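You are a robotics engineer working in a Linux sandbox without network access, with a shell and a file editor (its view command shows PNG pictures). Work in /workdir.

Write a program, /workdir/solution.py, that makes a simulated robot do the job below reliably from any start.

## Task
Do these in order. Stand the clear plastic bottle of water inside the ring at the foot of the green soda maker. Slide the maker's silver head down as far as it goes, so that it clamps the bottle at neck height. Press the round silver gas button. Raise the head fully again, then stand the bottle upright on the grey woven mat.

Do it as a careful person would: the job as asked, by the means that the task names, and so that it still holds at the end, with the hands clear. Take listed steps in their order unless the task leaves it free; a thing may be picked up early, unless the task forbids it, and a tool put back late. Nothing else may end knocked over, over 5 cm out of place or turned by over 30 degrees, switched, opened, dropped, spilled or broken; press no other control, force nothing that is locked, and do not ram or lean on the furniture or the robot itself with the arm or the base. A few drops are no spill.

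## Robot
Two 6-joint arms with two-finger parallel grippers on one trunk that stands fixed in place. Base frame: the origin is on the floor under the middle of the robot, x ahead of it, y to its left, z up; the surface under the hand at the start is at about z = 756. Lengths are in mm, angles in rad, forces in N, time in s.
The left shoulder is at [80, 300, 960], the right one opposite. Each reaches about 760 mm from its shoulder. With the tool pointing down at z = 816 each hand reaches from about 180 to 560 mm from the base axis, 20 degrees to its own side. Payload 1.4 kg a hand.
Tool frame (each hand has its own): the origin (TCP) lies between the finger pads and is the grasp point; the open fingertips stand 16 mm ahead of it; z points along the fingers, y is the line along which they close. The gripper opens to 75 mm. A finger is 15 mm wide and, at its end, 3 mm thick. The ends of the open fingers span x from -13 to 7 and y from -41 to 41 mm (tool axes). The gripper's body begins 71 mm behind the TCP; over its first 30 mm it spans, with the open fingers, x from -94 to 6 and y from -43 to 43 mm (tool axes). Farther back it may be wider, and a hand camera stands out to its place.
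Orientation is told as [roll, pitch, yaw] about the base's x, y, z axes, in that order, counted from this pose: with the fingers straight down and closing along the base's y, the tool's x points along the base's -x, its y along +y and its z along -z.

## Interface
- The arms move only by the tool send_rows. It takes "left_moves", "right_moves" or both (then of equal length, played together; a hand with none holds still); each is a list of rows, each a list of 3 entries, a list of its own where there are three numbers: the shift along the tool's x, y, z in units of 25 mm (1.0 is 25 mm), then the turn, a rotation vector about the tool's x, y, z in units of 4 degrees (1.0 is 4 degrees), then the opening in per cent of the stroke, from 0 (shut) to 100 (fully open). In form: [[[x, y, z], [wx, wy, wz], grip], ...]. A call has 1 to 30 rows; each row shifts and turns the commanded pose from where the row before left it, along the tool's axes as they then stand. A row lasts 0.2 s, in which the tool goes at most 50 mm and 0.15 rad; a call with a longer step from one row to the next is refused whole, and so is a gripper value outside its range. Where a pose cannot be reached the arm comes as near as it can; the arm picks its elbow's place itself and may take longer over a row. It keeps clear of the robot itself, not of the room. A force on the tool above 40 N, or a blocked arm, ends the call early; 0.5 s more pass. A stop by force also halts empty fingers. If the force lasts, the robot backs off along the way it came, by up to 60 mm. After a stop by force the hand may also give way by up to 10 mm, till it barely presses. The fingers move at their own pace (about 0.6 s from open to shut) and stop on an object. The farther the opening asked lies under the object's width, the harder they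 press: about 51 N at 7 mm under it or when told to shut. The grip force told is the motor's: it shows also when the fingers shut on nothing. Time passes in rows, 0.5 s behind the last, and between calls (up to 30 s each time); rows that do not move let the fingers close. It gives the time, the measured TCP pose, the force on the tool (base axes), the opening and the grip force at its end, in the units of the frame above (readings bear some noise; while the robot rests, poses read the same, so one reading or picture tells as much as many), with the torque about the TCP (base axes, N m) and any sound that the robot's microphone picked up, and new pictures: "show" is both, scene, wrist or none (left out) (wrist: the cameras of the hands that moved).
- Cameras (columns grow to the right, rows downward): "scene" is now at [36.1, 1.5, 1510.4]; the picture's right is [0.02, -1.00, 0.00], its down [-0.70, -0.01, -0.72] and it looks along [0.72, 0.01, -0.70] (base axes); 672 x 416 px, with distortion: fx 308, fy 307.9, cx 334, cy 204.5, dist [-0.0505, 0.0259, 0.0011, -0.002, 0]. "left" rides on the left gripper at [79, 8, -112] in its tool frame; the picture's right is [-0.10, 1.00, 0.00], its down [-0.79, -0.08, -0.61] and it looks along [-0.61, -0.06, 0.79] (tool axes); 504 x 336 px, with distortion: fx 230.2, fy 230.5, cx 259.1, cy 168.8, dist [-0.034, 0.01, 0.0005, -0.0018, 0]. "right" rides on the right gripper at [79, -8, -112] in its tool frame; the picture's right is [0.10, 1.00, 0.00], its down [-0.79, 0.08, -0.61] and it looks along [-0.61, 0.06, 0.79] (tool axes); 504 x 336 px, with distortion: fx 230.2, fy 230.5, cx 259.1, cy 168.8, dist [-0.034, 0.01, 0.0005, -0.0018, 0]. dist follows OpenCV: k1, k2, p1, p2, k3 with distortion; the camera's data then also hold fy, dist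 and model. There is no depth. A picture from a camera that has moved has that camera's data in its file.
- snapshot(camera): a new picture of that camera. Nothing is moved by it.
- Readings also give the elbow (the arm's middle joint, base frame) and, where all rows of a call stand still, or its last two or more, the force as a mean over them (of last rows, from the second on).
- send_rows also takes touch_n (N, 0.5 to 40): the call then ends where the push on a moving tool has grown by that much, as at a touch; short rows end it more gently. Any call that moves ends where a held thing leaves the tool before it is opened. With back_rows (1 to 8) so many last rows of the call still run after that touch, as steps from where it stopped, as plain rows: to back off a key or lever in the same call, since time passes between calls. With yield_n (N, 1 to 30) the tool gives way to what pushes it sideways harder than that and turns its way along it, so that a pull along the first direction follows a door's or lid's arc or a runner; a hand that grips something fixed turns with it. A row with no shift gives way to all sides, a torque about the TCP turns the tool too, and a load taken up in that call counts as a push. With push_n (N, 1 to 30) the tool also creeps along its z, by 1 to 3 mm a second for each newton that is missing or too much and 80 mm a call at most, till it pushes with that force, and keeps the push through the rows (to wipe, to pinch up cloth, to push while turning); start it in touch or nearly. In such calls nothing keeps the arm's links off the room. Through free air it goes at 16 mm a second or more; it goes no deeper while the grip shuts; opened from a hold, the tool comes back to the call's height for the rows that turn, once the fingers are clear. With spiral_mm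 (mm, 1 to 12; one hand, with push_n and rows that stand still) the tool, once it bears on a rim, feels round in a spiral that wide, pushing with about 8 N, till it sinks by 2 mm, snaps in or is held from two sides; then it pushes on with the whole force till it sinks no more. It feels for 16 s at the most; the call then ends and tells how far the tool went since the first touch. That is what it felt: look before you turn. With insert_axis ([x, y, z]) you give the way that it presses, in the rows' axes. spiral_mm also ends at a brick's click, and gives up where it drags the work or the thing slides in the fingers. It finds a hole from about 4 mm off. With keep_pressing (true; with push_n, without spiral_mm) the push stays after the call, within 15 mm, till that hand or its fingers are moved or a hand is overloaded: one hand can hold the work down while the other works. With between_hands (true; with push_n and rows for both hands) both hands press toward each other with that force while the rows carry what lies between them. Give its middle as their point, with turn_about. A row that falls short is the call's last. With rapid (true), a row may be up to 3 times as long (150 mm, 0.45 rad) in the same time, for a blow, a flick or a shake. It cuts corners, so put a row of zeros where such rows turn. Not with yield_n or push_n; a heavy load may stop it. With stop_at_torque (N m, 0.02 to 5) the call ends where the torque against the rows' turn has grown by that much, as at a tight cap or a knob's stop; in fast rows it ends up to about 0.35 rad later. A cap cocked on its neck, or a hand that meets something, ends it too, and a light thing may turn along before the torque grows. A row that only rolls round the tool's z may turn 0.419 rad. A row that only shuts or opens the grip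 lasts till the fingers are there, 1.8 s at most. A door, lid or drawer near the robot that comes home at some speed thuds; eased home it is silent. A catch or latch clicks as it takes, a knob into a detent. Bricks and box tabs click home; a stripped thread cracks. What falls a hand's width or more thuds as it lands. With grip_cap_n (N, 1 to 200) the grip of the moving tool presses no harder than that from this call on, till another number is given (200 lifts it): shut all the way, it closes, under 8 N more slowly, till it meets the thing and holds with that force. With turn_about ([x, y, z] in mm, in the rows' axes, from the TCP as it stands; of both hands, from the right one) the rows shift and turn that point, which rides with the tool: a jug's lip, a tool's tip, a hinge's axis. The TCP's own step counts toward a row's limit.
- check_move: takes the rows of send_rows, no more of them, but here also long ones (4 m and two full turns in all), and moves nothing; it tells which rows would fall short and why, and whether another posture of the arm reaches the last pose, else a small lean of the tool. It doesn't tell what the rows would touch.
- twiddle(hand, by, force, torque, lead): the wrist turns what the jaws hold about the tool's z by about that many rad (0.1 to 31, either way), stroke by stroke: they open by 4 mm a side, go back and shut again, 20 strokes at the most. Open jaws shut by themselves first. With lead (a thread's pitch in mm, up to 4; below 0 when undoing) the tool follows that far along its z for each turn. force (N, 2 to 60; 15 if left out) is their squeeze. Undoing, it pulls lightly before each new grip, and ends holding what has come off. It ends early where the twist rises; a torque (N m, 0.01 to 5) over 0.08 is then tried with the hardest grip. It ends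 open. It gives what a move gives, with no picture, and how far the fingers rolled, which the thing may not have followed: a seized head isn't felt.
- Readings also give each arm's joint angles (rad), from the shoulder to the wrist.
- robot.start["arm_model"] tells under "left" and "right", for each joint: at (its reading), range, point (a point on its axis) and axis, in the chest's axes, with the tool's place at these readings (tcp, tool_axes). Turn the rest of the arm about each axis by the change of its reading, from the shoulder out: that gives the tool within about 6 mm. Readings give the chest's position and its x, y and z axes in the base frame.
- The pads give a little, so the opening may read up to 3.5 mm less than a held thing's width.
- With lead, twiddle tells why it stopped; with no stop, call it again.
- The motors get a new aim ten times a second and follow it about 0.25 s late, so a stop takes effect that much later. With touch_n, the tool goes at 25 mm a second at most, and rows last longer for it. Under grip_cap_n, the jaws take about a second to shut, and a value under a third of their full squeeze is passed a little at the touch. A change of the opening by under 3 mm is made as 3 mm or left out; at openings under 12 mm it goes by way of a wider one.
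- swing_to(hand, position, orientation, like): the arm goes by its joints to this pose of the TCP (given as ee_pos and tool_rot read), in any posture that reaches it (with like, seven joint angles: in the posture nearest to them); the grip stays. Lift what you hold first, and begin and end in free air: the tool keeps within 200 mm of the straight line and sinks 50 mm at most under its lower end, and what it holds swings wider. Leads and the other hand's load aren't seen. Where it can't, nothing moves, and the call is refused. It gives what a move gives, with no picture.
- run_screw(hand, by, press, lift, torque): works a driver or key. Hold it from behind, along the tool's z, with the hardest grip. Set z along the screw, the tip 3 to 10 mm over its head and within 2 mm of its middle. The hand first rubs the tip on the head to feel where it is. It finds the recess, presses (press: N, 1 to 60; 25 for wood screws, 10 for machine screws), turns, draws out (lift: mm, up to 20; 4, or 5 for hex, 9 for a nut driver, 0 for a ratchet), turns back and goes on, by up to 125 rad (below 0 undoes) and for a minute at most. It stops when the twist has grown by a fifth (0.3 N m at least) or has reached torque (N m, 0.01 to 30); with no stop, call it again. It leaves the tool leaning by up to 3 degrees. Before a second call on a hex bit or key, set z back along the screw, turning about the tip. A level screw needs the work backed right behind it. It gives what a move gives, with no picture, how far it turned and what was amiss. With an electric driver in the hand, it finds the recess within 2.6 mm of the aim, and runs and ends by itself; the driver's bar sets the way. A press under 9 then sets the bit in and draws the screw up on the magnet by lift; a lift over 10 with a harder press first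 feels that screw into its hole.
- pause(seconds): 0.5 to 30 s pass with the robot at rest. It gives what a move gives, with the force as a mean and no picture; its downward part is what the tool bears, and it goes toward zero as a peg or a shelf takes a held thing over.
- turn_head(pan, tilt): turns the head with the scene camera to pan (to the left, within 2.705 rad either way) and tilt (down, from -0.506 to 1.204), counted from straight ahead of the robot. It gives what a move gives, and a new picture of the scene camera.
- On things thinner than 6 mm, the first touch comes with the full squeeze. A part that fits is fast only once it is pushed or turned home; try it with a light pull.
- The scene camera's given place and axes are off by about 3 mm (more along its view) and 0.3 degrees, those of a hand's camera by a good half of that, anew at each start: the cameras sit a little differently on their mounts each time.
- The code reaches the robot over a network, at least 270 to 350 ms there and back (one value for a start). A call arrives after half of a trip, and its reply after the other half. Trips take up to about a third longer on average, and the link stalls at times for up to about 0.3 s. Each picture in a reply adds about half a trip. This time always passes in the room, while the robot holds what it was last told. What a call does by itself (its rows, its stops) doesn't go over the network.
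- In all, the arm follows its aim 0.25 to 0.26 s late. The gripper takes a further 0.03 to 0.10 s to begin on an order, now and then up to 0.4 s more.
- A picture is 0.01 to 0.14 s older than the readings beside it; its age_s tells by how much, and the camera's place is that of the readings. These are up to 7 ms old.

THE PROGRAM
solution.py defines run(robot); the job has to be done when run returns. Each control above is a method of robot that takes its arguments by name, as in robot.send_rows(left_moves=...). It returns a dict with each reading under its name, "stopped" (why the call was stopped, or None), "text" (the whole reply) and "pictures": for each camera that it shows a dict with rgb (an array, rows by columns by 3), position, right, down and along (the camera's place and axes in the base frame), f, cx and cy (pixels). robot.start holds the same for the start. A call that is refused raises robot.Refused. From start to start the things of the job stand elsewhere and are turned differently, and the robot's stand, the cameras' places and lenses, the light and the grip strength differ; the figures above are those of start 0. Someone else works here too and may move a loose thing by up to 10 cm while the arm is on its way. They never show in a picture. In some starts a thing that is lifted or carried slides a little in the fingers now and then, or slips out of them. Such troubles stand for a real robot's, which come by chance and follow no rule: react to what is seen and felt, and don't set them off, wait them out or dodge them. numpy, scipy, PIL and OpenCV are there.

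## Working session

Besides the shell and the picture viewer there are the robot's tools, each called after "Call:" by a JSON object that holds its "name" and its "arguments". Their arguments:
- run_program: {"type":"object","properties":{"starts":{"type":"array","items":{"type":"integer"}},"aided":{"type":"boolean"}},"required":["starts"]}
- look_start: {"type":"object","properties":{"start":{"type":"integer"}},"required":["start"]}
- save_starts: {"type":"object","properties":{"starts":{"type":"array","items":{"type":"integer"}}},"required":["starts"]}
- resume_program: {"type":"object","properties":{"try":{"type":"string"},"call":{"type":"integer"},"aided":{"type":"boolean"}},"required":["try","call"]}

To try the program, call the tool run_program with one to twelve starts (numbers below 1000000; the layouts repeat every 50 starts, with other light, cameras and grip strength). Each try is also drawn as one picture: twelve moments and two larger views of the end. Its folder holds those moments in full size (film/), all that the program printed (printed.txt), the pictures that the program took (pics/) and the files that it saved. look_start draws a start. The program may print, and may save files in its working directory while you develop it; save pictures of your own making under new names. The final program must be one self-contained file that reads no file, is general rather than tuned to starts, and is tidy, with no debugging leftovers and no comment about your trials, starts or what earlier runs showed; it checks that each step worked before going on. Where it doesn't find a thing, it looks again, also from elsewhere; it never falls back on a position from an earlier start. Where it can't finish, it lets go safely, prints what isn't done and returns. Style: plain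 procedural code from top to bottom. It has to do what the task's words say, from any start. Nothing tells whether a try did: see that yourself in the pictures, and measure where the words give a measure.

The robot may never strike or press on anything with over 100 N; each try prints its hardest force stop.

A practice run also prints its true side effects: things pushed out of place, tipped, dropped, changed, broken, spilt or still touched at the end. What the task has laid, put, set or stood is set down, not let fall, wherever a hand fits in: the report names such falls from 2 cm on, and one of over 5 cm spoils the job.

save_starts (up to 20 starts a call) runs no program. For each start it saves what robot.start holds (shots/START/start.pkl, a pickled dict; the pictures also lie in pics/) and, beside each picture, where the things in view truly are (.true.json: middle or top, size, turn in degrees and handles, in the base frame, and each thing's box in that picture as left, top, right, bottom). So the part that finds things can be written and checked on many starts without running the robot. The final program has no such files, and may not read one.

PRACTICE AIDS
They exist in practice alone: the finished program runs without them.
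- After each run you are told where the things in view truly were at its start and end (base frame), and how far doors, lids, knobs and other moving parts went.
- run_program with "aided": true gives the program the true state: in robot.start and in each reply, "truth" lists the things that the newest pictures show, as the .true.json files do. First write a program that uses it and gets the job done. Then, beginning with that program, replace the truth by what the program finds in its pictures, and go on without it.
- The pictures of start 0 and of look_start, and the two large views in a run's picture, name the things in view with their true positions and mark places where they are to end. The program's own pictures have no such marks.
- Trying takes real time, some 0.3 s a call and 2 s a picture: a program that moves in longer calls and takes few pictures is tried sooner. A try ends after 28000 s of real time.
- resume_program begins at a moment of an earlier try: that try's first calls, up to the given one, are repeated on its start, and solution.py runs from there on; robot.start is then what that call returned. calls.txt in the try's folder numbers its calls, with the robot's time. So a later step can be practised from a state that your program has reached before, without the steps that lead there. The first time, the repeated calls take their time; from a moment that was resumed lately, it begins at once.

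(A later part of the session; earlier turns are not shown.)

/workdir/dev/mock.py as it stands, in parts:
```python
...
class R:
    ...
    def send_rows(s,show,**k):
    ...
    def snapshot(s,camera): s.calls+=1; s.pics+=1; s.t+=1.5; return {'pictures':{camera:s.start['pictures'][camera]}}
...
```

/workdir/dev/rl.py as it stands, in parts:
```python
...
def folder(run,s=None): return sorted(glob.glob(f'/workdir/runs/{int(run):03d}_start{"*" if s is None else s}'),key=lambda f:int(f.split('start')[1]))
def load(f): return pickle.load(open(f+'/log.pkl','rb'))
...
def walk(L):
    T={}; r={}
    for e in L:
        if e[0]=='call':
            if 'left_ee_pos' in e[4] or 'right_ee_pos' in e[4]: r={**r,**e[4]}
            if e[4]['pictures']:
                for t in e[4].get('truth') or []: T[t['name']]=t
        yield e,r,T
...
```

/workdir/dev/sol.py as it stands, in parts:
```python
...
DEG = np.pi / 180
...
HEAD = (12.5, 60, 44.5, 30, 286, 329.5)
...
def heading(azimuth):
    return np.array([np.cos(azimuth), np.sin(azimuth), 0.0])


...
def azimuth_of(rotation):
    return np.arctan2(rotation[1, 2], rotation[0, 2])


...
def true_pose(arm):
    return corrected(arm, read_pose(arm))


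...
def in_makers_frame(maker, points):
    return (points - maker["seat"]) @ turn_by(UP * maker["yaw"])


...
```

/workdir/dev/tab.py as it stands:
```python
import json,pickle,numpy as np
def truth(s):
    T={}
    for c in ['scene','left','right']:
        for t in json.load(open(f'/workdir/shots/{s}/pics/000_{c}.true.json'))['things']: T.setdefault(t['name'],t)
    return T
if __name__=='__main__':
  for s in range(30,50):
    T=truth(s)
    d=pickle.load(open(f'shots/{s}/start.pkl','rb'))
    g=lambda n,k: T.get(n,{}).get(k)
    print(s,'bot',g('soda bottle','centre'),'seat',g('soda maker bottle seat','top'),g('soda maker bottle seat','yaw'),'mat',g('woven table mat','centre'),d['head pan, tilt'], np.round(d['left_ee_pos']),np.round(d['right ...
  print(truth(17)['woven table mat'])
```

```bash
cd /workdir; python - <<'E'
import cv2,numpy as np
f='runs/036_start370862/'
ims=[cv2.imread(f+'film/'+n) for n in ('05_69s.png','06_81s.png','08_107s.png')]
print([i.shape for i in ims])
cv2.imwrite('v/a.png',np.vstack(ims[:2]))
E
cat runs/036_start370862/pics/046_scene.json | head -c 1500; cat src/b_see.py | sed -n 1,140p
```

```text
[(400, 640, 3), (400, 640, 3), (400, 640, 3)]
{"position": [26.2, -9.1, 1496.4], "right": [-0.1236, -0.9923, -0.0001], "down": [-0.8072, 0.1006, -0.5816], "along": [0.5771, -0.0718, -0.8135], "f": 279.1, "cx": 334.0, "cy": 204.5, "fy": 279.0, "dist": [-0.0505, 0.0259, 0.0011, -0.002, 0], "model": "radial", "age_s": 0.034}
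# ---------------------------------------------------------------- pictures

def turn_by(vector):
    return Rotation.from_rotvec(vector).as_matrix()


def heading(azimuth):
    return np.array([np.cos(azimuth), np.sin(azimuth), 0.0])


def project(picture, points):
    d = points - picture["position"]
    depth = np.maximum(d @ picture["along"], 1e-3)
    x = np.clip(d @ picture["right"] / depth, -2, 2)
    y = np.clip(d @ picture["down"] / depth, -2, 2)
    k1, k2, p1, p2, k3 = picture["dist"]
    r = x * x + y * y
    s = 1 + r * (k1 + r * (k2 + r * k3))
    u = picture["cx"] + picture["f"] * (x * s + 2 * p1 * x * y + p2 * (r + 2 * x * x))
    v = picture["cy"] + picture["fy"] * (y * s + 2 * p2 * x * y + p1 * (r + 2 * y * y))
    return np.stack([u, v], -1).astype(np.float32)


def values_at(picture, image, points):
    """The image's values at a two-dimensional array of points, zero outside the picture."""
    return cv2.remap(image.astype(np.float32), project(picture, points), None, cv2.INTER_LINEAR)


def level_grid(z, step):
    """Points that cover the robot's reach at one height."""
    x, y = np.meshgrid(np.arange(100, 900, step), np.arange(-700, 800, step))
    return np.dstack([x, y, np.full(x.shape, z)]).astype(float)


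def colours(picture):
    return gaussian_filter(picture["rgb"].astype(np.float32), (0.7, 0.7, 0)).transpose(2, 0, 1)


def saturation(picture):
    rgb = colours(picture)
    return (rgb.max(0) - rgb.min(0)) / (rgb.max(0) + 10)


def edge_field(picture, blur=0.8, glints=1):
    """Edge directions as doubled-angle vectors, near length one however faint the edge is.
    Highlights narrower than glints pixels are left out."""
    red, green, blue = picture["rgb"].astype(np.float32).transpose(2, 0, 1)
    grey = cv2.morphologyEx(gaussian_filter((red + green + blue) / 3, 0.4), cv2.MORPH_OPEN, np.ones((1, glints)))
    field = 0
    for layers in ([grey], [red - green, (red + green) / 2 - blue]):
        slopes = [gaussian_filter(a, blur, (0, 1)) + 1j * gaussian_filter(a, blur, (1, 0)) for a in layers]
        energy = sum(np.abs(s) ** 2 for s in slopes).astype(np.float32)
        contrast = cv2.dilate(energy, np.ones((3, 3))) + 3 * np.median(energy) + 1e-6
        field = field + sum(s * s for s in slopes) / contrast
    return np.dstack([field.real, field.imag]).astype(np.float32) / 2


def fit_outline(picture, field, outline, pivot, spread, samples=4000, kept=120):
    """Shift an outline (rows of point and tangent) and turn it about the pivot till it lies on edges.
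    spread holds the likely size of the shift and turn. Returns shift, rotation and score."""
    pixels = project(picture, outline[:, :3])
    outline = outline[((pixels > 0) & (pixels < field.shape[1::-1])).all(1)]
    if len(outline) < 20:
        return np.zeros(3), np.eye(3), 0.0
    along = project(picture, outline[:, :3] + outline[:, 3:]) - project(picture, outline[:, :3])
    doubled = 2 * np.arctan2(along[:, 0], -along[:, 1])
    normals = np.c_[np.cos(doubled), np.sin(doubled)].ravel() / len(outline)

    def scores(tries):
        moves = tries * spread
        points = (outline[:, :3] - pivot) @ turn_by(-moves[:, 3:]) + pivot + moves[:, None, :3]
        return values_at(picture, field, points).reshape(len(tries), -1) @ normals - 0.003 * (tries ** 2).sum(1)

    tries = RNG.normal(size=(samples, 6)) * np.greater(spread, 0)
    score = np.concatenate([scores(part) for part in np.array_split(tries, samples // 2000 + 1)])
    best = np.argsort(-score)[:kept]
    tries, score = tries[best], score[best]
    for generation in range(60):
        apart = tries[RNG.integers(kept, size=kept)] - tries[RNG.integers(kept, size=kept)]
        if generation < 30:
            step = 0.1 * (RNG.normal(size=tries.shape) * np.greater(spread, 0) + apart)
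        else:
            step = tries[np.argsort(-score)[RNG.integers(kept // 10, size=kept)]] - tries + 0.6 * apart
        fresh = tries + step * RNG.random((kept, 1)) ** 0.5
        fresh_score = scores(fresh)
        better = fresh_score > score
        tries[better], score[better] = fresh[better], fresh_score[better]
    found = tries[score.argmax()] * spread
    return found[:3], turn_by(found[3:]), score.max()


# ---------------------------------------------------------------- outlines

def placed(outline, origin, rotation):
    return np.c_[outline[:, :3] @ rotation.T + origin, outline[:, 3:] @ rotation.T]


def block_rim(block, step):
    """Evenly spaced points round a block, with their tangents."""
    middle, length, width, radius = block[:4]
    a = np.linspace(0, 2 * np.pi, 81) + 0.01
    x = middle + np.sign(np.cos(a)) * (length - radius) + radius * np.cos(a)
    y = np.sign(np.sin(a)) * (width - radius) + radius * np.sin(a)
    way = np.r_[0, np.cumsum(np.hypot(np.diff(x), np.diff(y)))]
    at = np.arange(0, way[-1], step)
    rim, ahead = (np.c_[np.interp(s, way, x), np.interp(s, way, y)] for s in (at, at + 1))
    return rim, ahead - rim


def inside_block(block, points):
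    middle, length, width, radius, bottom, top = block
    corner = np.abs(points[..., :2] - [middle, 0]) - [length - radius, width - radius]
    within = np.linalg.norm(np.maximum(corner, 0), axis=-1) < radius - 1
    return within & (points[..., 2] > bottom + 1) & (points[..., 2] < top - 1)


def maker_outline(eye, maker, parts=(FOOT, COLUMN, HEAD, BUTTON), step=7):
    """The edges of these parts of the maker that can be seen from the eye."""
    rotation = turn_by(UP * maker["yaw"])
    eye = (eye - maker["seat"]) @ rotation
    blocks = {block: block for block in (FOOT, COLUMN, BUTTON)}
    blocks[HEAD] = HEAD[:4] + (HEAD[4] - maker["drop"], HEAD[5] - maker["drop"])
    rows = []
    for part in parts:
        middle, bottom, top = blocks[part][0], *blocks[part][4:]
        rim, tangents = block_rim(part, step)
        for z in (top,) if part in (COLUMN, BUTTON) else (top, bottom):
            rows += [[*point, z, *tangent, 0] for point, tangent in zip(rim, tangents)]
        rim = block_rim(part, 1)[0]
        bearing = np.angle((rim - eye[:2]) @ [1, 1j] / complex(middle - eye[0], -eye[1]))
        for side in (rim[bearing.argmin()], rim[bearing.argmax()]):
            rows += [[*side, z, 0, 0, 1] for z in np.arange(bottom + step / 2, top, step)]
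    rows = np.array(rows)
    to_eye = eye - rows[:, :3]
    to_eye /= np.linalg.norm(to_eye, axis=1, keepdims=True)
    rays = rows[:, None, :3] + to_eye[:, None] * np.geomspace(3, 450, 60)[:, None]
    hidden = np.any([inside_block(block, rays).any(1) for block in blocks.values()], 0)
    return placed(rows[~hidden], maker["seat"], rotation)
```

View /workdir/v/a.png

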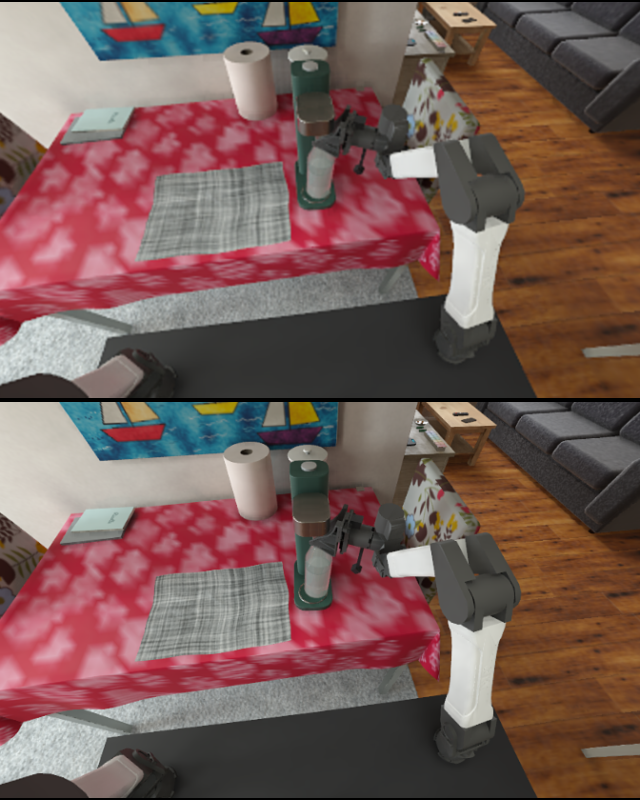

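```bash
cd /workdir/dev; cat > z60.py <<'E'
import sys,os
from rl import *
def clearance(p,R,maker,w=43):
    pts=np.array([[-13-(16-z)*0.93,y,z] for z in np.arange(16,-71,-0.5) for y in (-w/2-8,-w/2,w/2,w/2+8)])
    q=sol.in_makers_frame(maker,p+pts@R.T)
    blk=sol.HEAD[:3]+(30,-999,999)
    c=np.abs(q[:,:2]-[12.5,0])-[30,14.5]
    ins=np.linalg.norm(np.maximum(c,0),axis=1)<30
    return 286-q[ins,2].max() if ins.any() else 99
if __name__=='__main__':
  for run in sys.argv[1:]:
    for f in folder(run):
        if not os.path.exists(f+'/log.pkl'): continue
        last=None; o=[]
        for e,r,T in walk(load(f)):
            if e[0]!='note': continue
            _,k,tag,a,more=e
            if tag=='seated': break
            if tag=='ring':
                a=dict(a,reply=r); p,R=sol.true_pose(a); m=more['maker']
                d=np.linalg.norm((more['seen']-m['seat'])[:2])
                if d<40 and last is not None and len(o)<3:
                    az=sol.azimuth_of(R)
                    # hand placed by the seen foot
                    p2=p+(more['seen']-more['held'][0])*[1,1,0]*0
                    o.append(f"[cl {clearance(p,R,m):5.1f} mv {np.linalg.norm(m['seat']-last['seat']):4.1f} z{p[2]:.0f} bk{(m['seat']-p)@sol.heading(az):3.0f} ln {-(more['axis']@sol.heading(az))/DEG:.1f}/{-(more['held'][1]@sol.heading(az))/DEG:.1f}]")
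                    head=f"{a['hand'][0]} az{(az-m['yaw'])/DEG:4.0f} hd{a['hold']['dip']/DEG:5.1f} d{-np.arcsin(R[2,2])/DEG:5.1f}"
                last=m
        if o: print(f.split('/')[-1].ljust(16),head,*o)
E
python z60.py 30 31 32 33 36 2>&1 | cut -c1-200
```

```text
030_start109     r az  60 hd -0.1 d -4.5 [cl  10.8 mv  0.3 z1005 bk 22 ln 4.0/4.4] [cl  10.8 mv  0.2 z1003 bk 20 ln 3.8/4.3] [cl  24.6 mv  0.2 z990 bk 20 ln 3.4/4.4]
030_start115     r az  65 hd -2.2 d -5.6 [cl   7.6 mv  0.0 z1003 bk 15 ln 3.4/3.4] [cl   8.4 mv  0.0 z1001 bk 15 ln 3.6/3.4] [cl   8.3 mv  0.0 z1002 bk 16 ln 3.3/3.4]
030_start128     r az  65 hd  0.1 d -4.3 [cl  14.6 mv  0.1 z1002 bk 24 ln 4.0/4.2] [cl  10.6 mv  0.0 z1003 bk 20 ln 4.1/4.3] [cl  25.8 mv  0.1 z988 bk 20 ln 3.7/4.3]
030_start130     r az  65 hd -2.1 d -5.8 [cl  10.0 mv  0.4 z1005 bk 20 ln 3.3/3.3] [cl   8.2 mv  0.3 z1003 bk 16 ln 3.8/3.3] [cl  20.7 mv  0.2 z992 bk 17 ln 2.7/3.7]
030_start131     r az  50 hd -0.2 d -4.7 [cl   9.7 mv  0.1 z1007 bk 21 ln 4.4/4.3] [cl   7.1 mv  0.1 z1006 bk 17 ln 4.3/4.6] [cl  22.0 mv  0.2 z992 bk 17 ln 4.2/4.5]
030_start132     r az  61 hd  0.2 d -4.6 [cl   9.5 mv  0.4 z1004 bk 20 ln 4.9/4.7] [cl   9.1 mv  0.4 z1002 bk 19 ln 4.8/4.6] [cl  22.1 mv  0.2 z990 bk 19 ln 4.3/4.7]
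030_start133     r az  65 hd  4.2 d -2.1 [cl  15.7 mv  0.3 z1003 bk 29 ln 6.2/6.3] [cl  11.7 mv  0.1 z1004 bk 26 ln 6.2/6.2] [cl  11.2 mv  0.1 z1004 bk 26 ln 6.3/6.3]
030_start134     r az  60 hd -2.1 d -5.5 [cl  15.6 mv  0.2 z1003 bk 23 ln 4.7/3.1] [cl  12.7 mv  0.1 z1002 bk 20 ln 4.9/3.3] [cl  13.1 mv  0.0 z1002 bk 21 ln 5.0/3.3]
030_start135     r az  55 hd -0.0 d -4.5 [cl  16.0 mv  0.1 z1001 bk 23 ln 4.8/4.3] [cl  14.6 mv  0.1 z1000 bk 24 ln 4.6/4.1] [cl  27.5 mv  0.2 z988 bk 23 ln 4.4/4.4]
030_start517     l az -65 hd  0.0 d -4.6 [cl   6.1 mv  0.3 z1002 bk 15 ln 7.2/4.2] [cl   9.1 mv  0.1 z1004 bk 20 ln 7.4/4.6] [cl   8.5 mv  0.2 z1004 bk 20 ln 7.3/4.6]
031_start37      r az  65 hd -3.9 d -6.1 [cl   9.1 mv  0.1 z1002 bk 15 ln 2.6/2.0] [cl   9.9 mv  0.0 z1001 bk 16 ln 2.9/2.0] [cl   9.8 mv  0.1 z1002 bk 17 ln 3.0/2.2]
031_start38      r az  60 hd  1.8 d -3.4 [cl   4.6 mv  0.4 z1005 bk 17 ln 3.0/5.2] [cl   1.7 mv  0.0 z1005 bk 15 ln 3.4/5.3] [cl  18.1 mv  0.1 z991 bk 17 ln 2.7/5.2]
031_start39      r az  60 hd -2.2 d -5.6 [cl   4.5 mv  0.3 z1004 bk 11 ln 3.6/3.5] [cl   4.4 mv  0.3 z1002 bk 11 ln 3.5/3.4] [cl   3.8 mv  0.2 z1003 bk 11 ln 3.7/3.5]
031_start41      r az  50 hd -0.1 d -4.2 [cl   7.4 mv  0.3 z1005 bk 17 ln 3.6/4.3] [cl   6.3 mv  0.0 z1006 bk 15 ln 3.6/4.4] [cl  22.0 mv  0.0 z990 bk 15 ln 3.2/4.1]
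031_start44      r az  55 hd -2.2 d -5.7 [cl   8.2 mv  0.1 z1008 bk 20 ln 3.7/2.9] [cl   4.1 mv  0.0 z1010 bk 17 ln 4.4/3.6] [cl   5.5 mv  0.0 z1008 bk 18 ln 4.5/3.5]
031_start46      r az  60 hd  0.3 d -4.4 [cl  11.9 mv  0.3 z1002 bk 19 ln 4.0/4.4] [cl   9.0 mv  0.2 z1002 bk 17 ln 4.5/4.7] [cl  24.4 mv  0.4 z989 bk 19 ln 4.2/4.7]
031_start47      r az  65 hd -2.1 d -5.3 [cl   5.7 mv  0.3 z1004 bk 13 ln 2.0/3.1] [cl   4.0 mv  0.1 z1004 bk 12 ln 2.3/3.1] [cl   3.9 mv  0.1 z1005 bk 13 ln 2.3/3.2]
031_start49      r az  50 hd -0.2 d -4.9 [cl   6.9 mv  0.2 z1004 bk 17 ln 2.9/4.1] [cl   4.0 mv  0.1 z1003 bk 12 ln 3.2/4.1] [cl  16.1 mv  0.1 z992 bk 12 ln 3.1/4.8]
031_start79      l az -80 hd -4.2 d -6.3 [cl  19.7 mv  0.0 z1004 bk 27 ln 5.6/2.1] [cl  34.6 mv  0.3 z989 bk 27 ln 5.3/2.1]
031_start123     r az  60 hd -0.2 d -4.3 [cl   6.0 mv  0.2 z1005 bk 16 ln 3.1/4.4] [cl   4.4 mv  0.0 z1005 bk 15 ln 2.9/4.3] [cl   4.3 mv  0.0 z1004 bk 14 ln 2.8/4.1]
031_start129     l az -80 hd -3.9 d -6.6 [cl  26.1 mv  0.1 z1002 bk 33 ln 5.4/2.6] [cl  22.8 mv  0.2 z1002 bk 30 ln 5.3/2.5] [cl  22.8 mv  0.2 z1001 bk 27 ln 5.6/2.7]
031_start130     r az  60 hd -2.1 d -5.7 [cl   9.0 mv  0.1 z1002 bk 17 ln 3.2/3.4] [cl   4.8 mv  0.1 z1005 bk 15 ln 3.1/3.6] [cl  18.6 mv  0.1 z991 bk 13 ln 3.1/3.6]
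033_start101     r az  45 hd  1.8 d -3.9 [cl  14.3 mv  0.1 z1002 bk 23 ln 4.2/5.3] [cl   9.4 mv  0.4 z1004 bk 18 ln 4.8/5.5] [cl  23.7 mv  0.4 z991 bk 19 ln 4.5/5.7]
033_start140     r az  70 hd -2.3 d -5.9 [cl  13.4 mv  0.5 z1003 bk 22 ln 3.6/3.3] [cl  11.9 mv  0.1 z1003 bk 20 ln 3.8/3.4] [cl  25.0 mv  0.2 z991 bk 22 ln 3.2/3.7]
033_start143     r az  55 hd  2.1 d -3.5 [cl  20.2 mv  0.2 z1001 bk 32 ln 5.7/5.4] [cl  13.3 mv  0.1 z1002 bk 26 ln 6.4/5.7] [cl  14.7 mv  0.2 z1002 bk 27 ln 6.2/5.6]
033_start148     r az  50 hd -2.3 d -5.6 [cl  20.0 mv  0.1 z1003 bk 31 ln 5.6/3.3] [cl  18.8 mv  0.1 z1003 bk 31 ln 5.3/3.3] [cl  18.6 mv  0.2 z1002 bk 30 ln 5.6/3.3]
033_start150     r az  60 hd -0.0 d -4.9 [cl  10.0 mv  0.1 z1004 bk 22 ln 3.7/4.3] [cl   4.5 mv  0.2 z1006 bk 16 ln 3.9/4.5] [cl  19.5 mv  0.0 z992 bk 17 ln 3.6/4.8]
033_start153     r az  70 hd -0.2 d -4.4 [cl   8.0 mv  0.2 z1005 bk 18 ln 3.3/4.4] [cl   5.8 mv  0.0 z1005 bk 17 ln 3.1/4.2] [cl   5.4 mv  0.0 z1004 bk 15 ln 2.8/4.2]
033_start162     r az  60 hd  0.2 d -4.5 [cl  12.4 mv  0.1 z1003 bk 22 ln 4.0/4.8] [cl   9.5 mv  0.3 z1002 bk 18 ln 3.5/4.5] [cl  22.4 mv  0.4 z989 bk 17 ln 3.5/4.6]
033_start179     l az -80 hd -4.1 d -6.1 [cl  25.3 mv  0.1 z1002 bk 33 ln 4.7/2.1] [cl  19.6 mv  0.1 z1004 bk 28 ln 4.9/2.0] [cl  19.0 mv  0.1 z1004 bk 27 ln 4.9/2.1]
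033_start192     r az  65 hd  6.1 d -1.1 [cl  16.8 mv  0.2 z1002 bk 31 ln 6.5/7.4] [cl  18.9 mv  0.1 z1003 bk 35 ln 6.5/7.4] [cl  35.1 mv  0.2 z987 bk 36 ln 6.4/7.2]
033_start195     r az  50 hd 10.3 d -0.4 [cl  13.6 mv  0.0 z1003 bk 29 ln 6.2/9.3] [cl   5.3 mv  0.0 z1004 bk 20 ln 6.2/9.4] [cl  13.8 mv  0.3 z997 bk 20 ln 6.4/10.7]
033_start229     l az -80 hd -4.1 d -6.5 [cl  27.2 mv  0.4 z1002 bk 35 ln 5.0/2.2] [cl  24.3 mv  0.2 z1002 bk 31 ln 5.5/2.3] [cl  24.7 mv  0.2 z1002 bk 31 ln 5.6/2.4]
033_start567     l az -65 hd -0.1 d -3.6 [cl   6.5 mv  0.1 z1004 bk 16 ln 6.3/4.4] [cl   5.0 mv  0.0 z1008 bk 21 ln 6.2/3.9] [cl   5.9 mv  0.1 z1006 bk 20 ln 5.9/3.5]
036_start7302    r az  60 hd  2.2 d -3.7 [cl   8.6 mv  0.3 z1004 bk 20 ln 5.2/5.5] [cl   9.0 mv  0.1 z1002 bk 21 ln 5.0/5.4] [cl   6.9 mv  0.1 z1005 bk 22 ln 5.4/5.8]
036_start41866   r az  60 hd  0.1 d -4.5 [cl  10.6 mv  0.2 z1003 bk 22 ln 4.4/4.4] [cl  11.9 mv  0.2 z1002 bk 22 ln 4.4/4.4] [cl  11.4 mv  0.2 z1004 bk 24 ln 4.7/4.6]
036_start71231   r az  50 hd  0.2 d -4.6 [cl  14.5 mv  0.1 z1002 bk 22 ln 3.8/4.3] [cl  12.3 mv  0.1 z1002 bk 19 ln 4.2/4.4] [cl  26.3 mv  0.2 z989 bk 19 ln 4.3/4.8]
036_start90479   r az  64 hd  1.8 d -3.5 [cl  22.6 mv  1.0 z1001 bk 34 ln 4.2/5.3]
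036_start104467  l az -65 hd  0.1 d -4.5 [cl   5.1 mv  0.4 z1005 bk 17 ln 7.6/4.5] [cl   6.6 mv  0.2 z1006 bk 20 ln 7.9/4.7] [cl  22.6 mv  0.3 z991 bk 22 ln 7.2/4.6]
036_start300103  r az  70 hd  0.2 d -3.9 [cl   6.9 mv  0.1 z1005 bk 16 ln 2.7/4.5] [cl   4.4 mv  0.0 z1004 bk 14 ln 2.2/4.3] [cl   5.3 mv  0.0 z1002 bk 13 ln 2.1/4.1]
036_start330458  r az  65 hd  0.1 d -4.4 [cl  16.2 mv  0.1 z1002 bk 26 ln 4.2/4.5] [cl  10.7 mv  0.0 z1004 bk 22 ln 4.7/4.5] [cl  11.6 mv  0.0 z1004 bk 24 ln 4.6/4.5]
036_start340509  r az  60 hd -0.2 d -4.7 [cl   8.7 mv  0.1 z1006 bk 21 ln 3.6/4.3] [cl   8.2 mv  0.0 z1003 bk 18 ln 3.4/4.0] [cl   5.2 mv  0.0 z1005 bk 17 ln 3.6/4.5]
036_start360711  r az  50 hd  2.0 d -3.3 [cl   8.7 mv  0.2 z1003 bk 17 ln 3.6/5.3] [cl   5.8 mv  0.1 z1003 bk 13 ln 3.4/5.3] [cl   4.6 mv  0.0 z1003 bk 12 ln 3.0/5.3]
036_start370862  r az  71 hd -0.3 d -4.5 [cl  11.7 mv  1.8 z1001 bk 19 ln 2.8/3.9] [cl  10.8 mv  8.1 z1002 bk 21 ln 3.3/4.1] [cl  11.4 mv  8.1 z1004 bk 22 ln 3.2/4.3]
036_start391065  r az  65 hd -0.0 d -4.8 [cl   9.1 mv  0.2 z1004 bk 19 ln 4.3/4.4] [cl   6.1 mv  0.1 z1005 bk 17 ln 4.2/4.5] [cl  19.2 mv  0.1 z992 bk 16 ln 4.5/4.7]
036_start401118  r az  63 hd -2.1 d -5.2 [cl  11.7 mv  4.8 z1001 bk 17 ln 2.4/3.3] [cl  12.1 mv  2.8 z1000 bk 19 ln 2.1/3.1] [cl  11.0 mv  2.7 z1001 bk 19 ln 1.8/3.1]
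```

```bash
cd /workdir/dev; cat mock.py; cat ed.py
```

```text
import sol,pickle,sys,io,contextlib,numpy as np,cv2
from sol import *
from tab import truth
np.set_printoptions(precision=0,suppress=True,linewidth=220)
import os
SH=eval(os.environ.get('SH','dict(left=[0]*6,right=[0]*6)'))
def handpts(width):
    P=[]
    for y in (-width/2-3,width/2+3):
        for z in np.linspace(16,-71,10):
            top=-13-(16-z)*.93
            P+=[[x,y,z] for x in np.linspace(top,7,4)]
    P+=[[x,y,z] for x in (-94,-45,6) for y in (-43,0,43) for z in (-71,-101,-150)]
    P+=[[x,y,z] for x in (55,100) for y in (-30,0,30) for z in (-90,-135)]
    return np.array(P,float)
def dist_block(b,p):
    m,l,w,r,lo,hi=b; c=np.abs(p[:,:2]-[m,0])-[l-r,w-r]; d=np.linalg.norm(np.maximum(c,0),axis=1)+np.minimum(c.max(1),0)-r
    dz=np.maximum(lo-p[:,2],p[:,2]-hi); return np.hypot(np.maximum(d,0),np.maximum(dz,0))+np.minimum(np.maximum(d,dz),0)
class R:
    class Refused(Exception): pass
    def __init__(s,n,move=(0,0)):
        T=truth(n); s.start=pickle.load(open(f'../shots/{n}/start.pkl','rb')); se=T['soda maker bottle seat']
        s.m=dict(seat=np.r_[se['top'][:2],SEAT],yaw=(se['yaw']+90)*DEG,drop=0); s.foot=np.r_[np.array(T['soda bottle']['centre'][:2])+move,TABLE]
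        C=np.ascontiguousarray(np.array(T['woven table mat']['corners'],np.float32)[:,:2]); G=level_grid(TABLE+3,4); s.C=C
        mask=cv2.fillConvexPoly(np.zeros(G.shape[:2],np.uint8),np.round((C-[100,-700])/4).astype(np.int32),1); dep=4*cv2.distanceTransform(np.pad(mask,1),cv2.DIST_L2,5)[1:-1,1:-1]
        s.mat=G[dep>55],dep[dep>55]; s.arms={}; s.t=0; s.calls=0; s.pics=0; s.step=''; s.S={}; s.extra=0
    def low(s,k,v): s.S[s.step,k]=min(s.S.get((s.step,k),1e9),v)
    def reply(s,h,text='',q=None):
        a=s.arms[h]; q=a['want'] if q is None else q
        p,Rm=pose_at(a,np.clip(q,LOWEST,HIGHEST)); p=p+UP*s.extra; s.extra=0
        import warnings; warnings.simplefilter('ignore')
        return {h+'_ee_pos':p,h+'_tool_rot':Rotation.from_matrix(Rm@FINGERS_DOWN).as_euler('xyz'),h+'_width':75 if a['grip'] else 43 if a['hold'] else 0,'stopped':None,'text':text}
    def check(s,a,q):
        p,Rm=pose_at(a,q); p,Rm=p+a['shift'],a['turn']@Rm; P=handpts(75 if a['grip'] else 43 if a['hold'] else 0)@Rm.T+p; L=(P-s.m['seat'])@turn_by(UP*s.m['yaw']); d=s.m['drop']
        s.low('col',dist_block(COLUMN,L).min()); s.low('head',dist_block(HEAD[:4]+(HEAD[4]-d,HEAD[5]-d),L).min())
        if a['hold'] is None:
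            z=P[:,2]-s.foot[2]; r=np.interp(z,[0,150,199,225],[40,40,22,22]); dd=np.linalg.norm(P[:,:2]-s.foot[:2],axis=1)-r
            s.low('bot',np.hypot(np.maximum(dd,0),np.maximum(z-225,0)).min())
        s.low('q',np.minimum(q-LOWEST,HIGHEST-q).min()*100)
    def send_rows(s,show,**k):
        (name,rows),*more=k.items(); h=name[:-6]; a=s.arms[h]; s.calls+=1; s.t+=.2*len(rows)+.9; text=''
        fr=sys._getframe(1); caller=fr.f_back.f_code.co_name; path=fr.f_locals['path']
        if caller=='push':
            text='heard: click'
            if s.step=='lower_head': s.m['drop']=58; s.extra=-58
            if s.step=='raise_head': s.m['drop']=0; s.extra=58
        elif caller in('park','travel'):
            for u,v in zip(path,path[1:]):
                for q in np.linspace(u,v,12): s.check(a,q)
            a['want']=path[-1]
        elif caller=='follow':
            l=fr.f_back.f_locals
            if not(fr.f_back.f_back.f_back.f_code.co_name=='push'):
              for (p,Rm),ld in zip(l['poses'],l['loads']):
                s.check(a,joints_to_reach(a,p,Rm)); 
            for q in path: s.low('told',np.minimum(q-LOWEST,HIGHEST-q).min()*100)
            s.low('-miss',-np.linalg.norm(wanted_pose(a)[0]-l['poses'][-1][0])); s.low('-dip',-l['dip']/DEG)
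            if a['load']>5: s.low('-true',-np.linalg.norm(pose_at(a,a['sent'])[0]-pose_at(a,a['want'])[0]-a['shift']))
            s.low('-lag',-np.linalg.norm(pose_at(a,a['sent'])[0]-pose_at(a,a['want'])[0]))
        r=s.reply(h,text)
        if more: r.update(s.reply(more[0][0][:-6],text))
        if caller=='push':
            for aa,pp in fr.f_locals['parts']:
                for q in aa['want']+np.outer([33*fr.f_back.f_locals['direction'] if aa is a else -19],per_newton(aa,aa['want'])): s.low('ptold',np.minimum(q-LOWEST,HIGHEST-q).min()*100)
        if a['hold']: s.foot=held_bottle(dict(a,reply=r))[0]
        return r
    def swing_to(s,hand,position,orientation):
        s.calls+=1; s.t+=1.5; return s.reply(hand,q=sys._getframe(1).f_locals['joints'])
    def snapshot(s,camera): s.calls+=1; s.pics+=1; s.t+=1.5; return {'pictures':{camera:s.start['pictures'][camera]}}
    def turn_head(s,pan,tilt): return s.snapshot('scene')
def go(n,move=(0,0)):
    r=R(n,move); keep=dict(vars(sol)); plans=[]
    def na(robot,h,side): a=keep['new_arm'](robot,h,side); r.arms[h]=a; return a
    def fb(p,f,foot,reach,lean=0,axis=UP,up=0): return np.r_[r.foot[:2],foot[2]],axis,.5
    def wrap(name):
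        def f(*a): r.step=name; return keep[name](*a)
        setattr(sol,name,f)
    for name in('survey','bottle_into_ring','lower_head','press_button','raise_head','bottle_onto_mat'): wrap(name)
    def ba(arms,maker,plan):
        o=keep['best_arm'](arms,maker,plan); c=plan(o[0]); plans.append(o[0]['hand'][0].upper()+'%.1f'%c[0]+''.join('/%.0f'%(v/DEG) for v in c[1:3])); return o
    def tb(*a): o=keep['take_bottle'](*a); plans.append('T%.0f'%(o/DEG)); return o
    sol.take_bottle=tb
    def sm(*a): o=keep['steady_maker'](*a); plans.append('H%d/%.0f/%.0f'%(o,azimuth_of(wanted_pose(a[1])[1])/DEG,-np.arcsin(wanted_pose(a[1])[1][2,2])/DEG)); return o
    vars(sol).update(steady_maker=sm,new_arm=na,best_arm=ba,find_maker=lambda p,d:dict(r.m),find_bottle=lambda p,near=None:r.foot.copy(),head_drop=lambda p,m:r.m['drop'],edge_field=lambda *a:None,
      fit_maker=lambda *a:(dict(r.m),.5),fit_bottle=fb,fit_hand=lambda arm,*a:(dict(arm,shift=np.array(SH[arm['hand']][:3],float),turn=turn_by(np.array(SH[arm['hand']][3:])*DEG)),.5),fit_outline=lambda *a:(np.zeros(3),np.eye(3),.5),find_mat=lambda p:r.mat,woven=lambda p:None,values_at=lambda *a:np.ones(3))
    o=io.StringIO()
    try:
        with contextlib.redirect_stdout(o): sol.run(r)
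    finally: vars(sol).update(keep)
    lim={'col':17,'head':6,'bot':8,'q':5,'told':1,'ptold':0,'-miss':-4,'-dip':-1,'-lag':-70,'-true':-80}
    bad=[f'{st[:5]}:{k}={v:.0f}' for (st,k),v in r.S.items() if v<lim[k] and (st,k) not in(('lower_head','head'),('raise_head','head'),('press_button','col'))]
    print(n,r.m['seat'][:2],f'{r.calls}c {r.pics}p {r.t:.0f}s',*plans,'in%.0f'%cv2.pointPolygonTest(r.C,tuple(map(float,r.foot[:2])),True),*bad,o.getvalue().replace('Done: the water is fizzed and the bottle stands on the mat.\n','')[:200])
if __name__=='__main__':
    for n in (map(int,sys.argv[1:]) if len(sys.argv)>1 else range(50)): go(n)
def rep(p,pairs):
    p='/workdir/src/'+p+'.py'; s=open(p).read()
    for a,b in pairs:
        assert s.count(a)==1,(p,a[:60],s.count(a))
        s=s.replace(a,b)
    open(p,'w').write(s)
```

```bash
cd /workdir; python - <<'E'
import cv2,numpy as np,glob
rows=[]
for f,ks in (('runs/036_start370862/',None),('runs/036_start401118/',None),('runs/036_start300103/',None)):
    sc=sorted(glob.glob(f+'pics/*_scene.png')); rr=sorted(glob.glob(f+'pics/*_right.png'))
    print([s[-13:-10] for s in sc],[s[-13:-10] for s in rr])
    r=[cv2.resize(cv2.imread(s)[20:220,270:470],None,fx=2.2,fy=2.2,interpolation=cv2.INTER_CUBIC) for s in sc[10:12]]
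    h=cv2.imread(rr[5]); r.append(cv2.resize(h,(660,440)))
    rows.append(np.hstack(r))
cv2.imwrite('v/a.png',np.vstack(rows))
E
python dev/rl.py 36 370862 play 30 75 | cut -c1-200; cd dev; python - <<'E'
from rl import *
for s in (370862,401118,300103):
    for e,r,T in walk(load(folder(36,s)[0])):
        if e[0]=='call' and e[1]==11:
            for n,t in T.items():
                if 'soda' in n: print(s,{k:v for k,v in t.items() if k not in('box',)})
E
```

```text
['000', '009', '010', '011', '012', '013', '021', '024', '033', '040', '046', '052', '058', '060', '064', '070', '076', '079', '085', '088', '094', '095'] ['000', '017', '023', '026', '031', '037', '096']
['000', '009', '010', '011', '012', '013', '021', '024', '034', '040', '047', '053', '056', '059', '063', '069', '075', '081', '085', '088', '094', '100', '105', '110', '113', '118', '119'] ['000', '017', '023', '026', '033', '038', '120']
['000', '009', '010', '011', '012', '013', '021', '024', '035', '042', '044', '046', '048', '050', '053', '059', '060'] ['000', '017', '023', '026', '034', '039', '061']
31 60s play R [ 506. -200.  999.] dp [-0.4  0.6 -6. ] dR [-0.1  0.5  0.6] ld6.2 F [0.0, -0.1, -8.1] w 42.1 
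32 62s play R [ 507. -201. 1005.] dp [ 0.8 -0.2 -0.1] dR [ 0.1 -0.1 -0.4] ld6.2 F [-4.2, -0.1, -6.4] w 42.1 
34 67s play R [ 556.  -89. 1007.] dp [-2.8 -1.5 -1. ] dR [-0.1  0.2 -0.1] ld6.2 F [-1.8, -1.1, -4.9] w 42.1 
35 69s play R [ 557.  -87. 1005.] dp [-2.2  0.2 -3. ] dR [-0.5  0.2  0.2] ld6.2 F [-3.6, -0.9, -6.5] w 42.1 
36 70s play R [ 557.  -86. 1004.] dp [-1.8  1.4 -3.8] dR [-0.9  0.6  0.4] ld6.2 F [-5.1, -2.6, -7.5] w 42.1 
37 72s play R [ 557.  -86. 1004.] dp [-1.8  1.4 -3.6] dR [-0.7  0.4  0.6] ld6.2 F [-2.4, -2.3, -7.6] w 42.1 
39 75s play R [ 557.  -78. 1003.] dp [-5.1  4.1 -4.1] dR [-1.6  0.4  0.2] ld6.2 F [-11.7, -2.0, -4.2] w 42.1 
40 77s play R [ 560.  -81. 1004.] dp [-1.9  0.9 -3.1] dR [-0.5  0.3  0.6] ld6.2 F [-6.2, -0.6, -5.6] w 42.1 
41 79s play R [ 562.  -83. 1005.] dp [ 0.6 -1.2 -2.6] dR [0.4 0.3 0.5] ld6.2 F [-4.8, -1.5, -8.7] w 42.1 
42 80s play R [ 563.  -83. 1005.] dp [ 0.7 -0.6 -2.6] dR [0.2 0.3 0.3] ld6.2 F [-4.3, -0.4, -7.6] w 42.1 
44 83s play R [ 563.  -79. 1005.] dp [ 0.7 -2.4 -2.3] dR [0.2 0.4 0.4] ld6.2 F [-1.0, -1.3, -7.7] w 42.1 
45 85s play R [ 562.  -76. 1005.] dp [ 0.3  0.4 -2.5] dR [0.3 0.4 0.6] ld6.2 F [-2.7, -1.2, -6.5] w 42.1 
46 87s play R [ 563.  -76. 1006.] dp [ 0.8  0.2 -2. ] dR [0.2 0.  0.3] ld6.2 F [-6.8, -1.4, -8.0] w 42.1 
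47 89s play R [ 563.  -77. 1006.] dp [ 1.1 -0.9 -1.3] dR [0.3 0.1 0. ] ld6.2 F [-2.9, -0.3, -8.4] w 42.1 
49 92s play R [ 562.  -67. 1006.] dp [ 0.5 -0.3 -1.3] dR [-0.   0.3  0.3] ld6.2 F [-5.3, -2.0, -7.9] w 42.1 
51 95s play R [ 566.  -62. 1005.] dp [ 4.9 -4.1 11.7] dR [ 1.  -1.3 -1.2] ld6.2 F [-3.5, -1.6, -5.1] w 42.1 
52 97s play R [561. -57. 996.] dp [0.1 1.5 4.5] dR [-0.1 -0.8 -1.1] ld0.0 F [1.1, -0.2, 2.9] w 42.1 
54 101s play R [556. -53. 997.] dp [  0.9  -1.6 -10.5] dR [0.1 0.8 0.8] ld6.2 F [4.7, 0.3, -7.0] w 42.1 
55 103s play R [555. -53. 998.] dp [  0.1  -1.7 -10. ] dR [0.  1.2 1.2] ld6.2 F [0.2, -1.5, -9.7] w 42.1 
56 104s play R [555. -53. 999.] dp [-0.2 -1.  -8.4] dR [0.1 1.  0.9] ld6.2 F [-0.1, -2.7, -12.7] w 42.1 
57 106s play R [554. -52. 999.] dp [-0.5 -0.6 -8.5] dR [0.  1.  1.2] ld6.2 F [-2.6, -2.1, -10.8] w 42.1 
59 109s play R [553. -46. 999.] dp [-2.6  0.3 -8.2] dR [-0.4  0.9  1.1] ld6.2 F [-2.6, -2.3, -7.8] w 42.1 
60 111s play R [ 553.  -44. 1002.] dp [-2.7  1.6 -6.1] dR [-0.6  0.8  0.8] ld6.2 F [-3.4, -2.1, -9.5] w 42.1 
61 113s play R [ 553.  -46. 1003.] dp [-1.8  0.1 -4.9] dR [-0.5  0.6  0.8] ld6.2 F [-4.6, -1.0, -11.7] w 42.1 
62 115s play R [ 554.  -45. 1005.] dp [-1.3  0.9 -2.9] dR [-0.4  0.5  0.7] ld6.2 F [2.0, -0.1, -11.8] w 42.1 
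64 117s play R [ 553.  -36. 1006.] dp [-3.8  2.2 -1.3] dR [-0.7  0.5  0.3] ld6.2 F [-3.4, -1.2, -10.0] w 42.1 
65 119s play R [ 555.  -38. 1009.] dp [-1.4  0.4  1.3] dR [-0.2  0.2  0.4] ld6.2 F [-5.0, -1.5, -7.8] w 42.1 
67 122s play R [ 553.  -29. 1010.] dp [-3.6  0.8  2. ] dR [-0.5  0.2  0.5] ld6.2 F [-7.7, -3.1, -11.9] w 42.1 
68 124s play R [ 557.  -28. 1012.] dp [-0.   1.7  4. ] dR [-0.3 -0.3  0. ] ld6.2 F [-3.4, -1.4, -7.0] w 42.1 
69 126s play R [ 559.  -31. 1013.] dp [ 2.1 -1.1  5.4] dR [ 0.3 -0.6 -0.4] ld6.2 F [1.2, 0.8, -8.6] w 42.1 
70 127s play R [ 559.  -29. 1013.] dp [1.7 0.3 5.1] dR [ 0.2 -0.6 -0.5] ld6.2 F [1.0, -0.3, -6.9] w 42.1 
72 131s play R [ 562.  -22. 1009.] dp [ 5.4 -4.9 14.9] dR [ 1.4 -1.8 -1.4] ld6.2 F [-2.2, -2.4, -4.7] w 42.1 
73 133s play R [558. -17. 993.] dp [ 1.3 -0.2  1.6] dR [ 0.4 -0.4 -0.1] ld0.0 F [1.5, 0.9, 3.4] w 42.1 
75 135s play R [558. -18. 993.] dp [ 1.3 -1.   2.3] dR [ 0.5 -0.6 -0.3] ld0.0 F [2.9, 0.2, -1.3] w 42.1 
370862 {'name': 'soda bottle', 'centre': [488.0, -217.0, 869.0], 'size': [80.0, 79.0, 225.0], 'yaw': -88.0, 'tilt': 0, 'foot_top_z': [757.0, 982.0]}
370862 {'name': 'soda maker bottle seat', 'top': [562.0, -70.0, 777.0], 'size': [80.0, 80.0], 'yaw': -90.0}
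370862 {'name': 'soda maker head', 'centre': [575.0, -70.0, 1084.0], 'handles': [[535.0, -70.0, 1084.0]], 'moves': 'slides', 'axis': [0.0, 0.0, -1.0], 'now': 0.8, 'shut_open': [0.0, 58.0]}
370862 {'name': 'soda maker gas button', 'centre': [680.0, -70.0, 1151.0], 'handles': [[680.0, -70.0, 1154.0]], 'moves': 'slides', 'axis': [0.0, 0.0, -1.0], 'now': -0.0, 'shut_open': [0.0, 3.0]}
370862 {'name': 'soda maker', 'centre': [615.0, -70.0, 952.0], 'size': [130.0, 230.0, 390.0], 'yaw': -90.0, 'tilt': 0, 'foot_top_z': [757.0, 1147.0]}
401118 {'name': 'soda bottle', 'centre': [491.0, -302.0, 869.0], 'size': [80.0, 79.0, 225.0], 'yaw': -129.0, 'tilt': 0, 'foot_top_z': [757.0, 982.0]}
401118 {'name': 'soda maker bottle seat', 'top': [562.0, -70.0, 777.0], 'size': [80.0, 80.0], 'yaw': -90.0}
401118 {'name': 'soda maker head', 'centre': [575.0, -70.0, 1084.0], 'handles': [[535.0, -70.0, 1084.0]], 'moves': 'slides', 'axis': [0.0, 0.0, -1.0], 'now': 0.8, 'shut_open': [0.0, 58.0]}
401118 {'name': 'soda maker gas button', 'centre': [680.0, -70.0, 1151.0], 'handles': [[680.0, -70.0, 1154.0]], 'moves': 'slides', 'axis': [0.0, 0.0, -1.0], 'now': -0.0, 'shut_open': [0.0, 3.0]}
401118 {'name': 'soda maker', 'centre': [615.0, -70.0, 952.0], 'size': [130.0, 230.0, 390.0], 'yaw': -90.0, 'tilt': 0, 'foot_top_z': [757.0, 1147.0]}
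300103 {'name': 'soda bottle', 'centre': [501.0, -236.0, 869.0], 'size': [80.0, 79.0, 225.0], 'yaw': -40.0, 'tilt': 0, 'foot_top_z': [757.0, 982.0]}
300103 {'name': 'soda maker bottle seat', 'top': [562.0, -20.0, 777.0], 'size': [80.0, 80.0], 'yaw': -90.0}
300103 {'name': 'soda maker head', 'centre': [575.0, -20.0, 1084.0], 'handles': [[535.0, -20.0, 1084.0]], 'moves': 'slides', 'axis': [0.0, 0.0, -1.0], 'now': 0.8, 'shut_open': [0.0, 58.0]}
300103 {'name': 'soda maker gas button', 'centre': [680.0, -20.0, 1151.0], 'handles': [[680.0, -20.0, 1154.0]], 'moves': 'slides', 'axis': [0.0, 0.0, -1.0], 'now': -0.0, 'shut_open': [0.0, 3.0]}
300103 {'name': 'soda maker', 'centre': [615.0, -20.0, 952.0], 'size': [130.0, 230.0, 390.0], 'yaw': -90.0, 'tilt': 0, 'foot_top_z': [757.0, 1147.0]}
```

View /workdir/v/a.png

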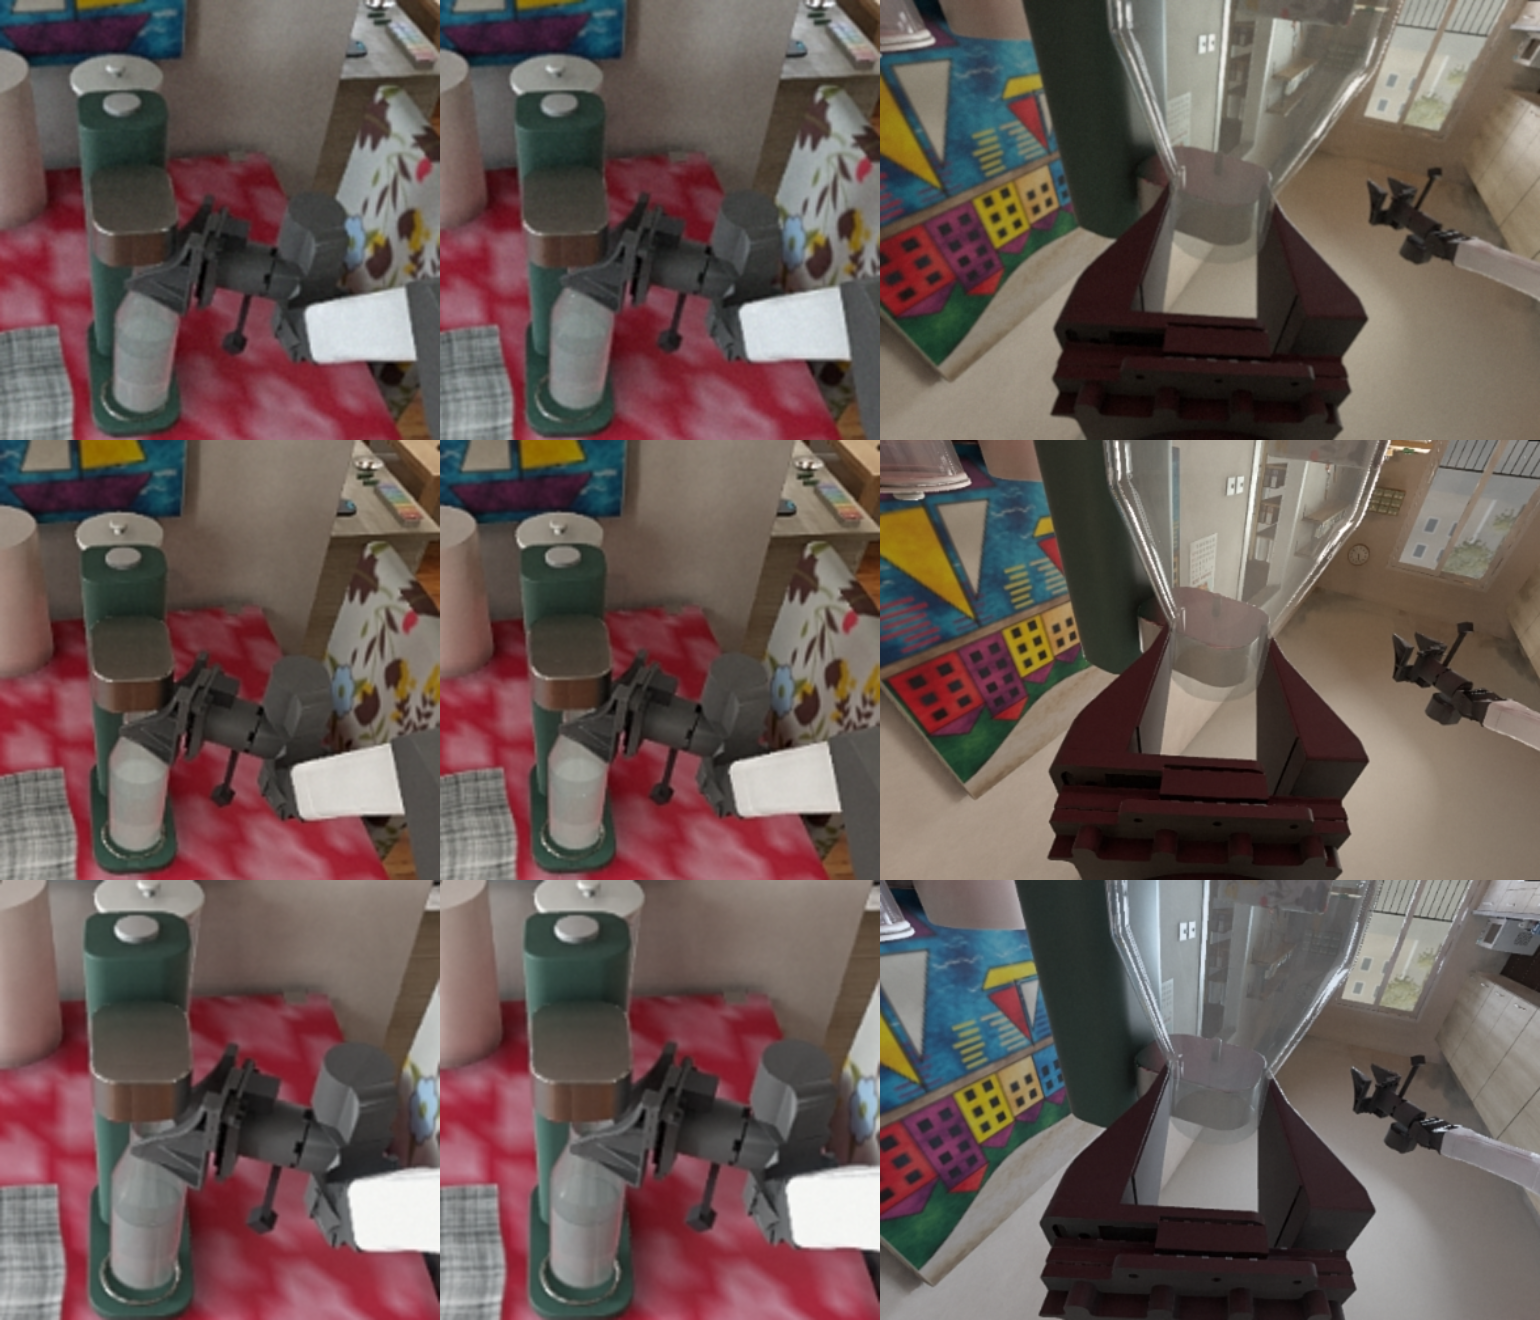

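```bash
cd /workdir; cat > solution.py <<'E'
import pickle
def run(robot):
    out=[]
    def look():
        for cam in ("right","scene","left"):
            r=robot.snapshot(camera=cam)
            print(cam,[(t['name'],t.get('centre') or t.get('top'),t.get('yaw'),t.get('tilt'),t.get('foot_top_z')) for t in r.get('truth',[]) if 'soda' in t['name'] and 'button' not in t['name']])
    look()
    for k in range(3):
        r=robot.send_rows(right_moves=[[[0,0,0.08],[0,0,0],0]]*3,show="none")
        print(r['right_ee_pos'],r['right_ft_force'],r['right_torque'])
        look()
E
```

```text
(no output)
```

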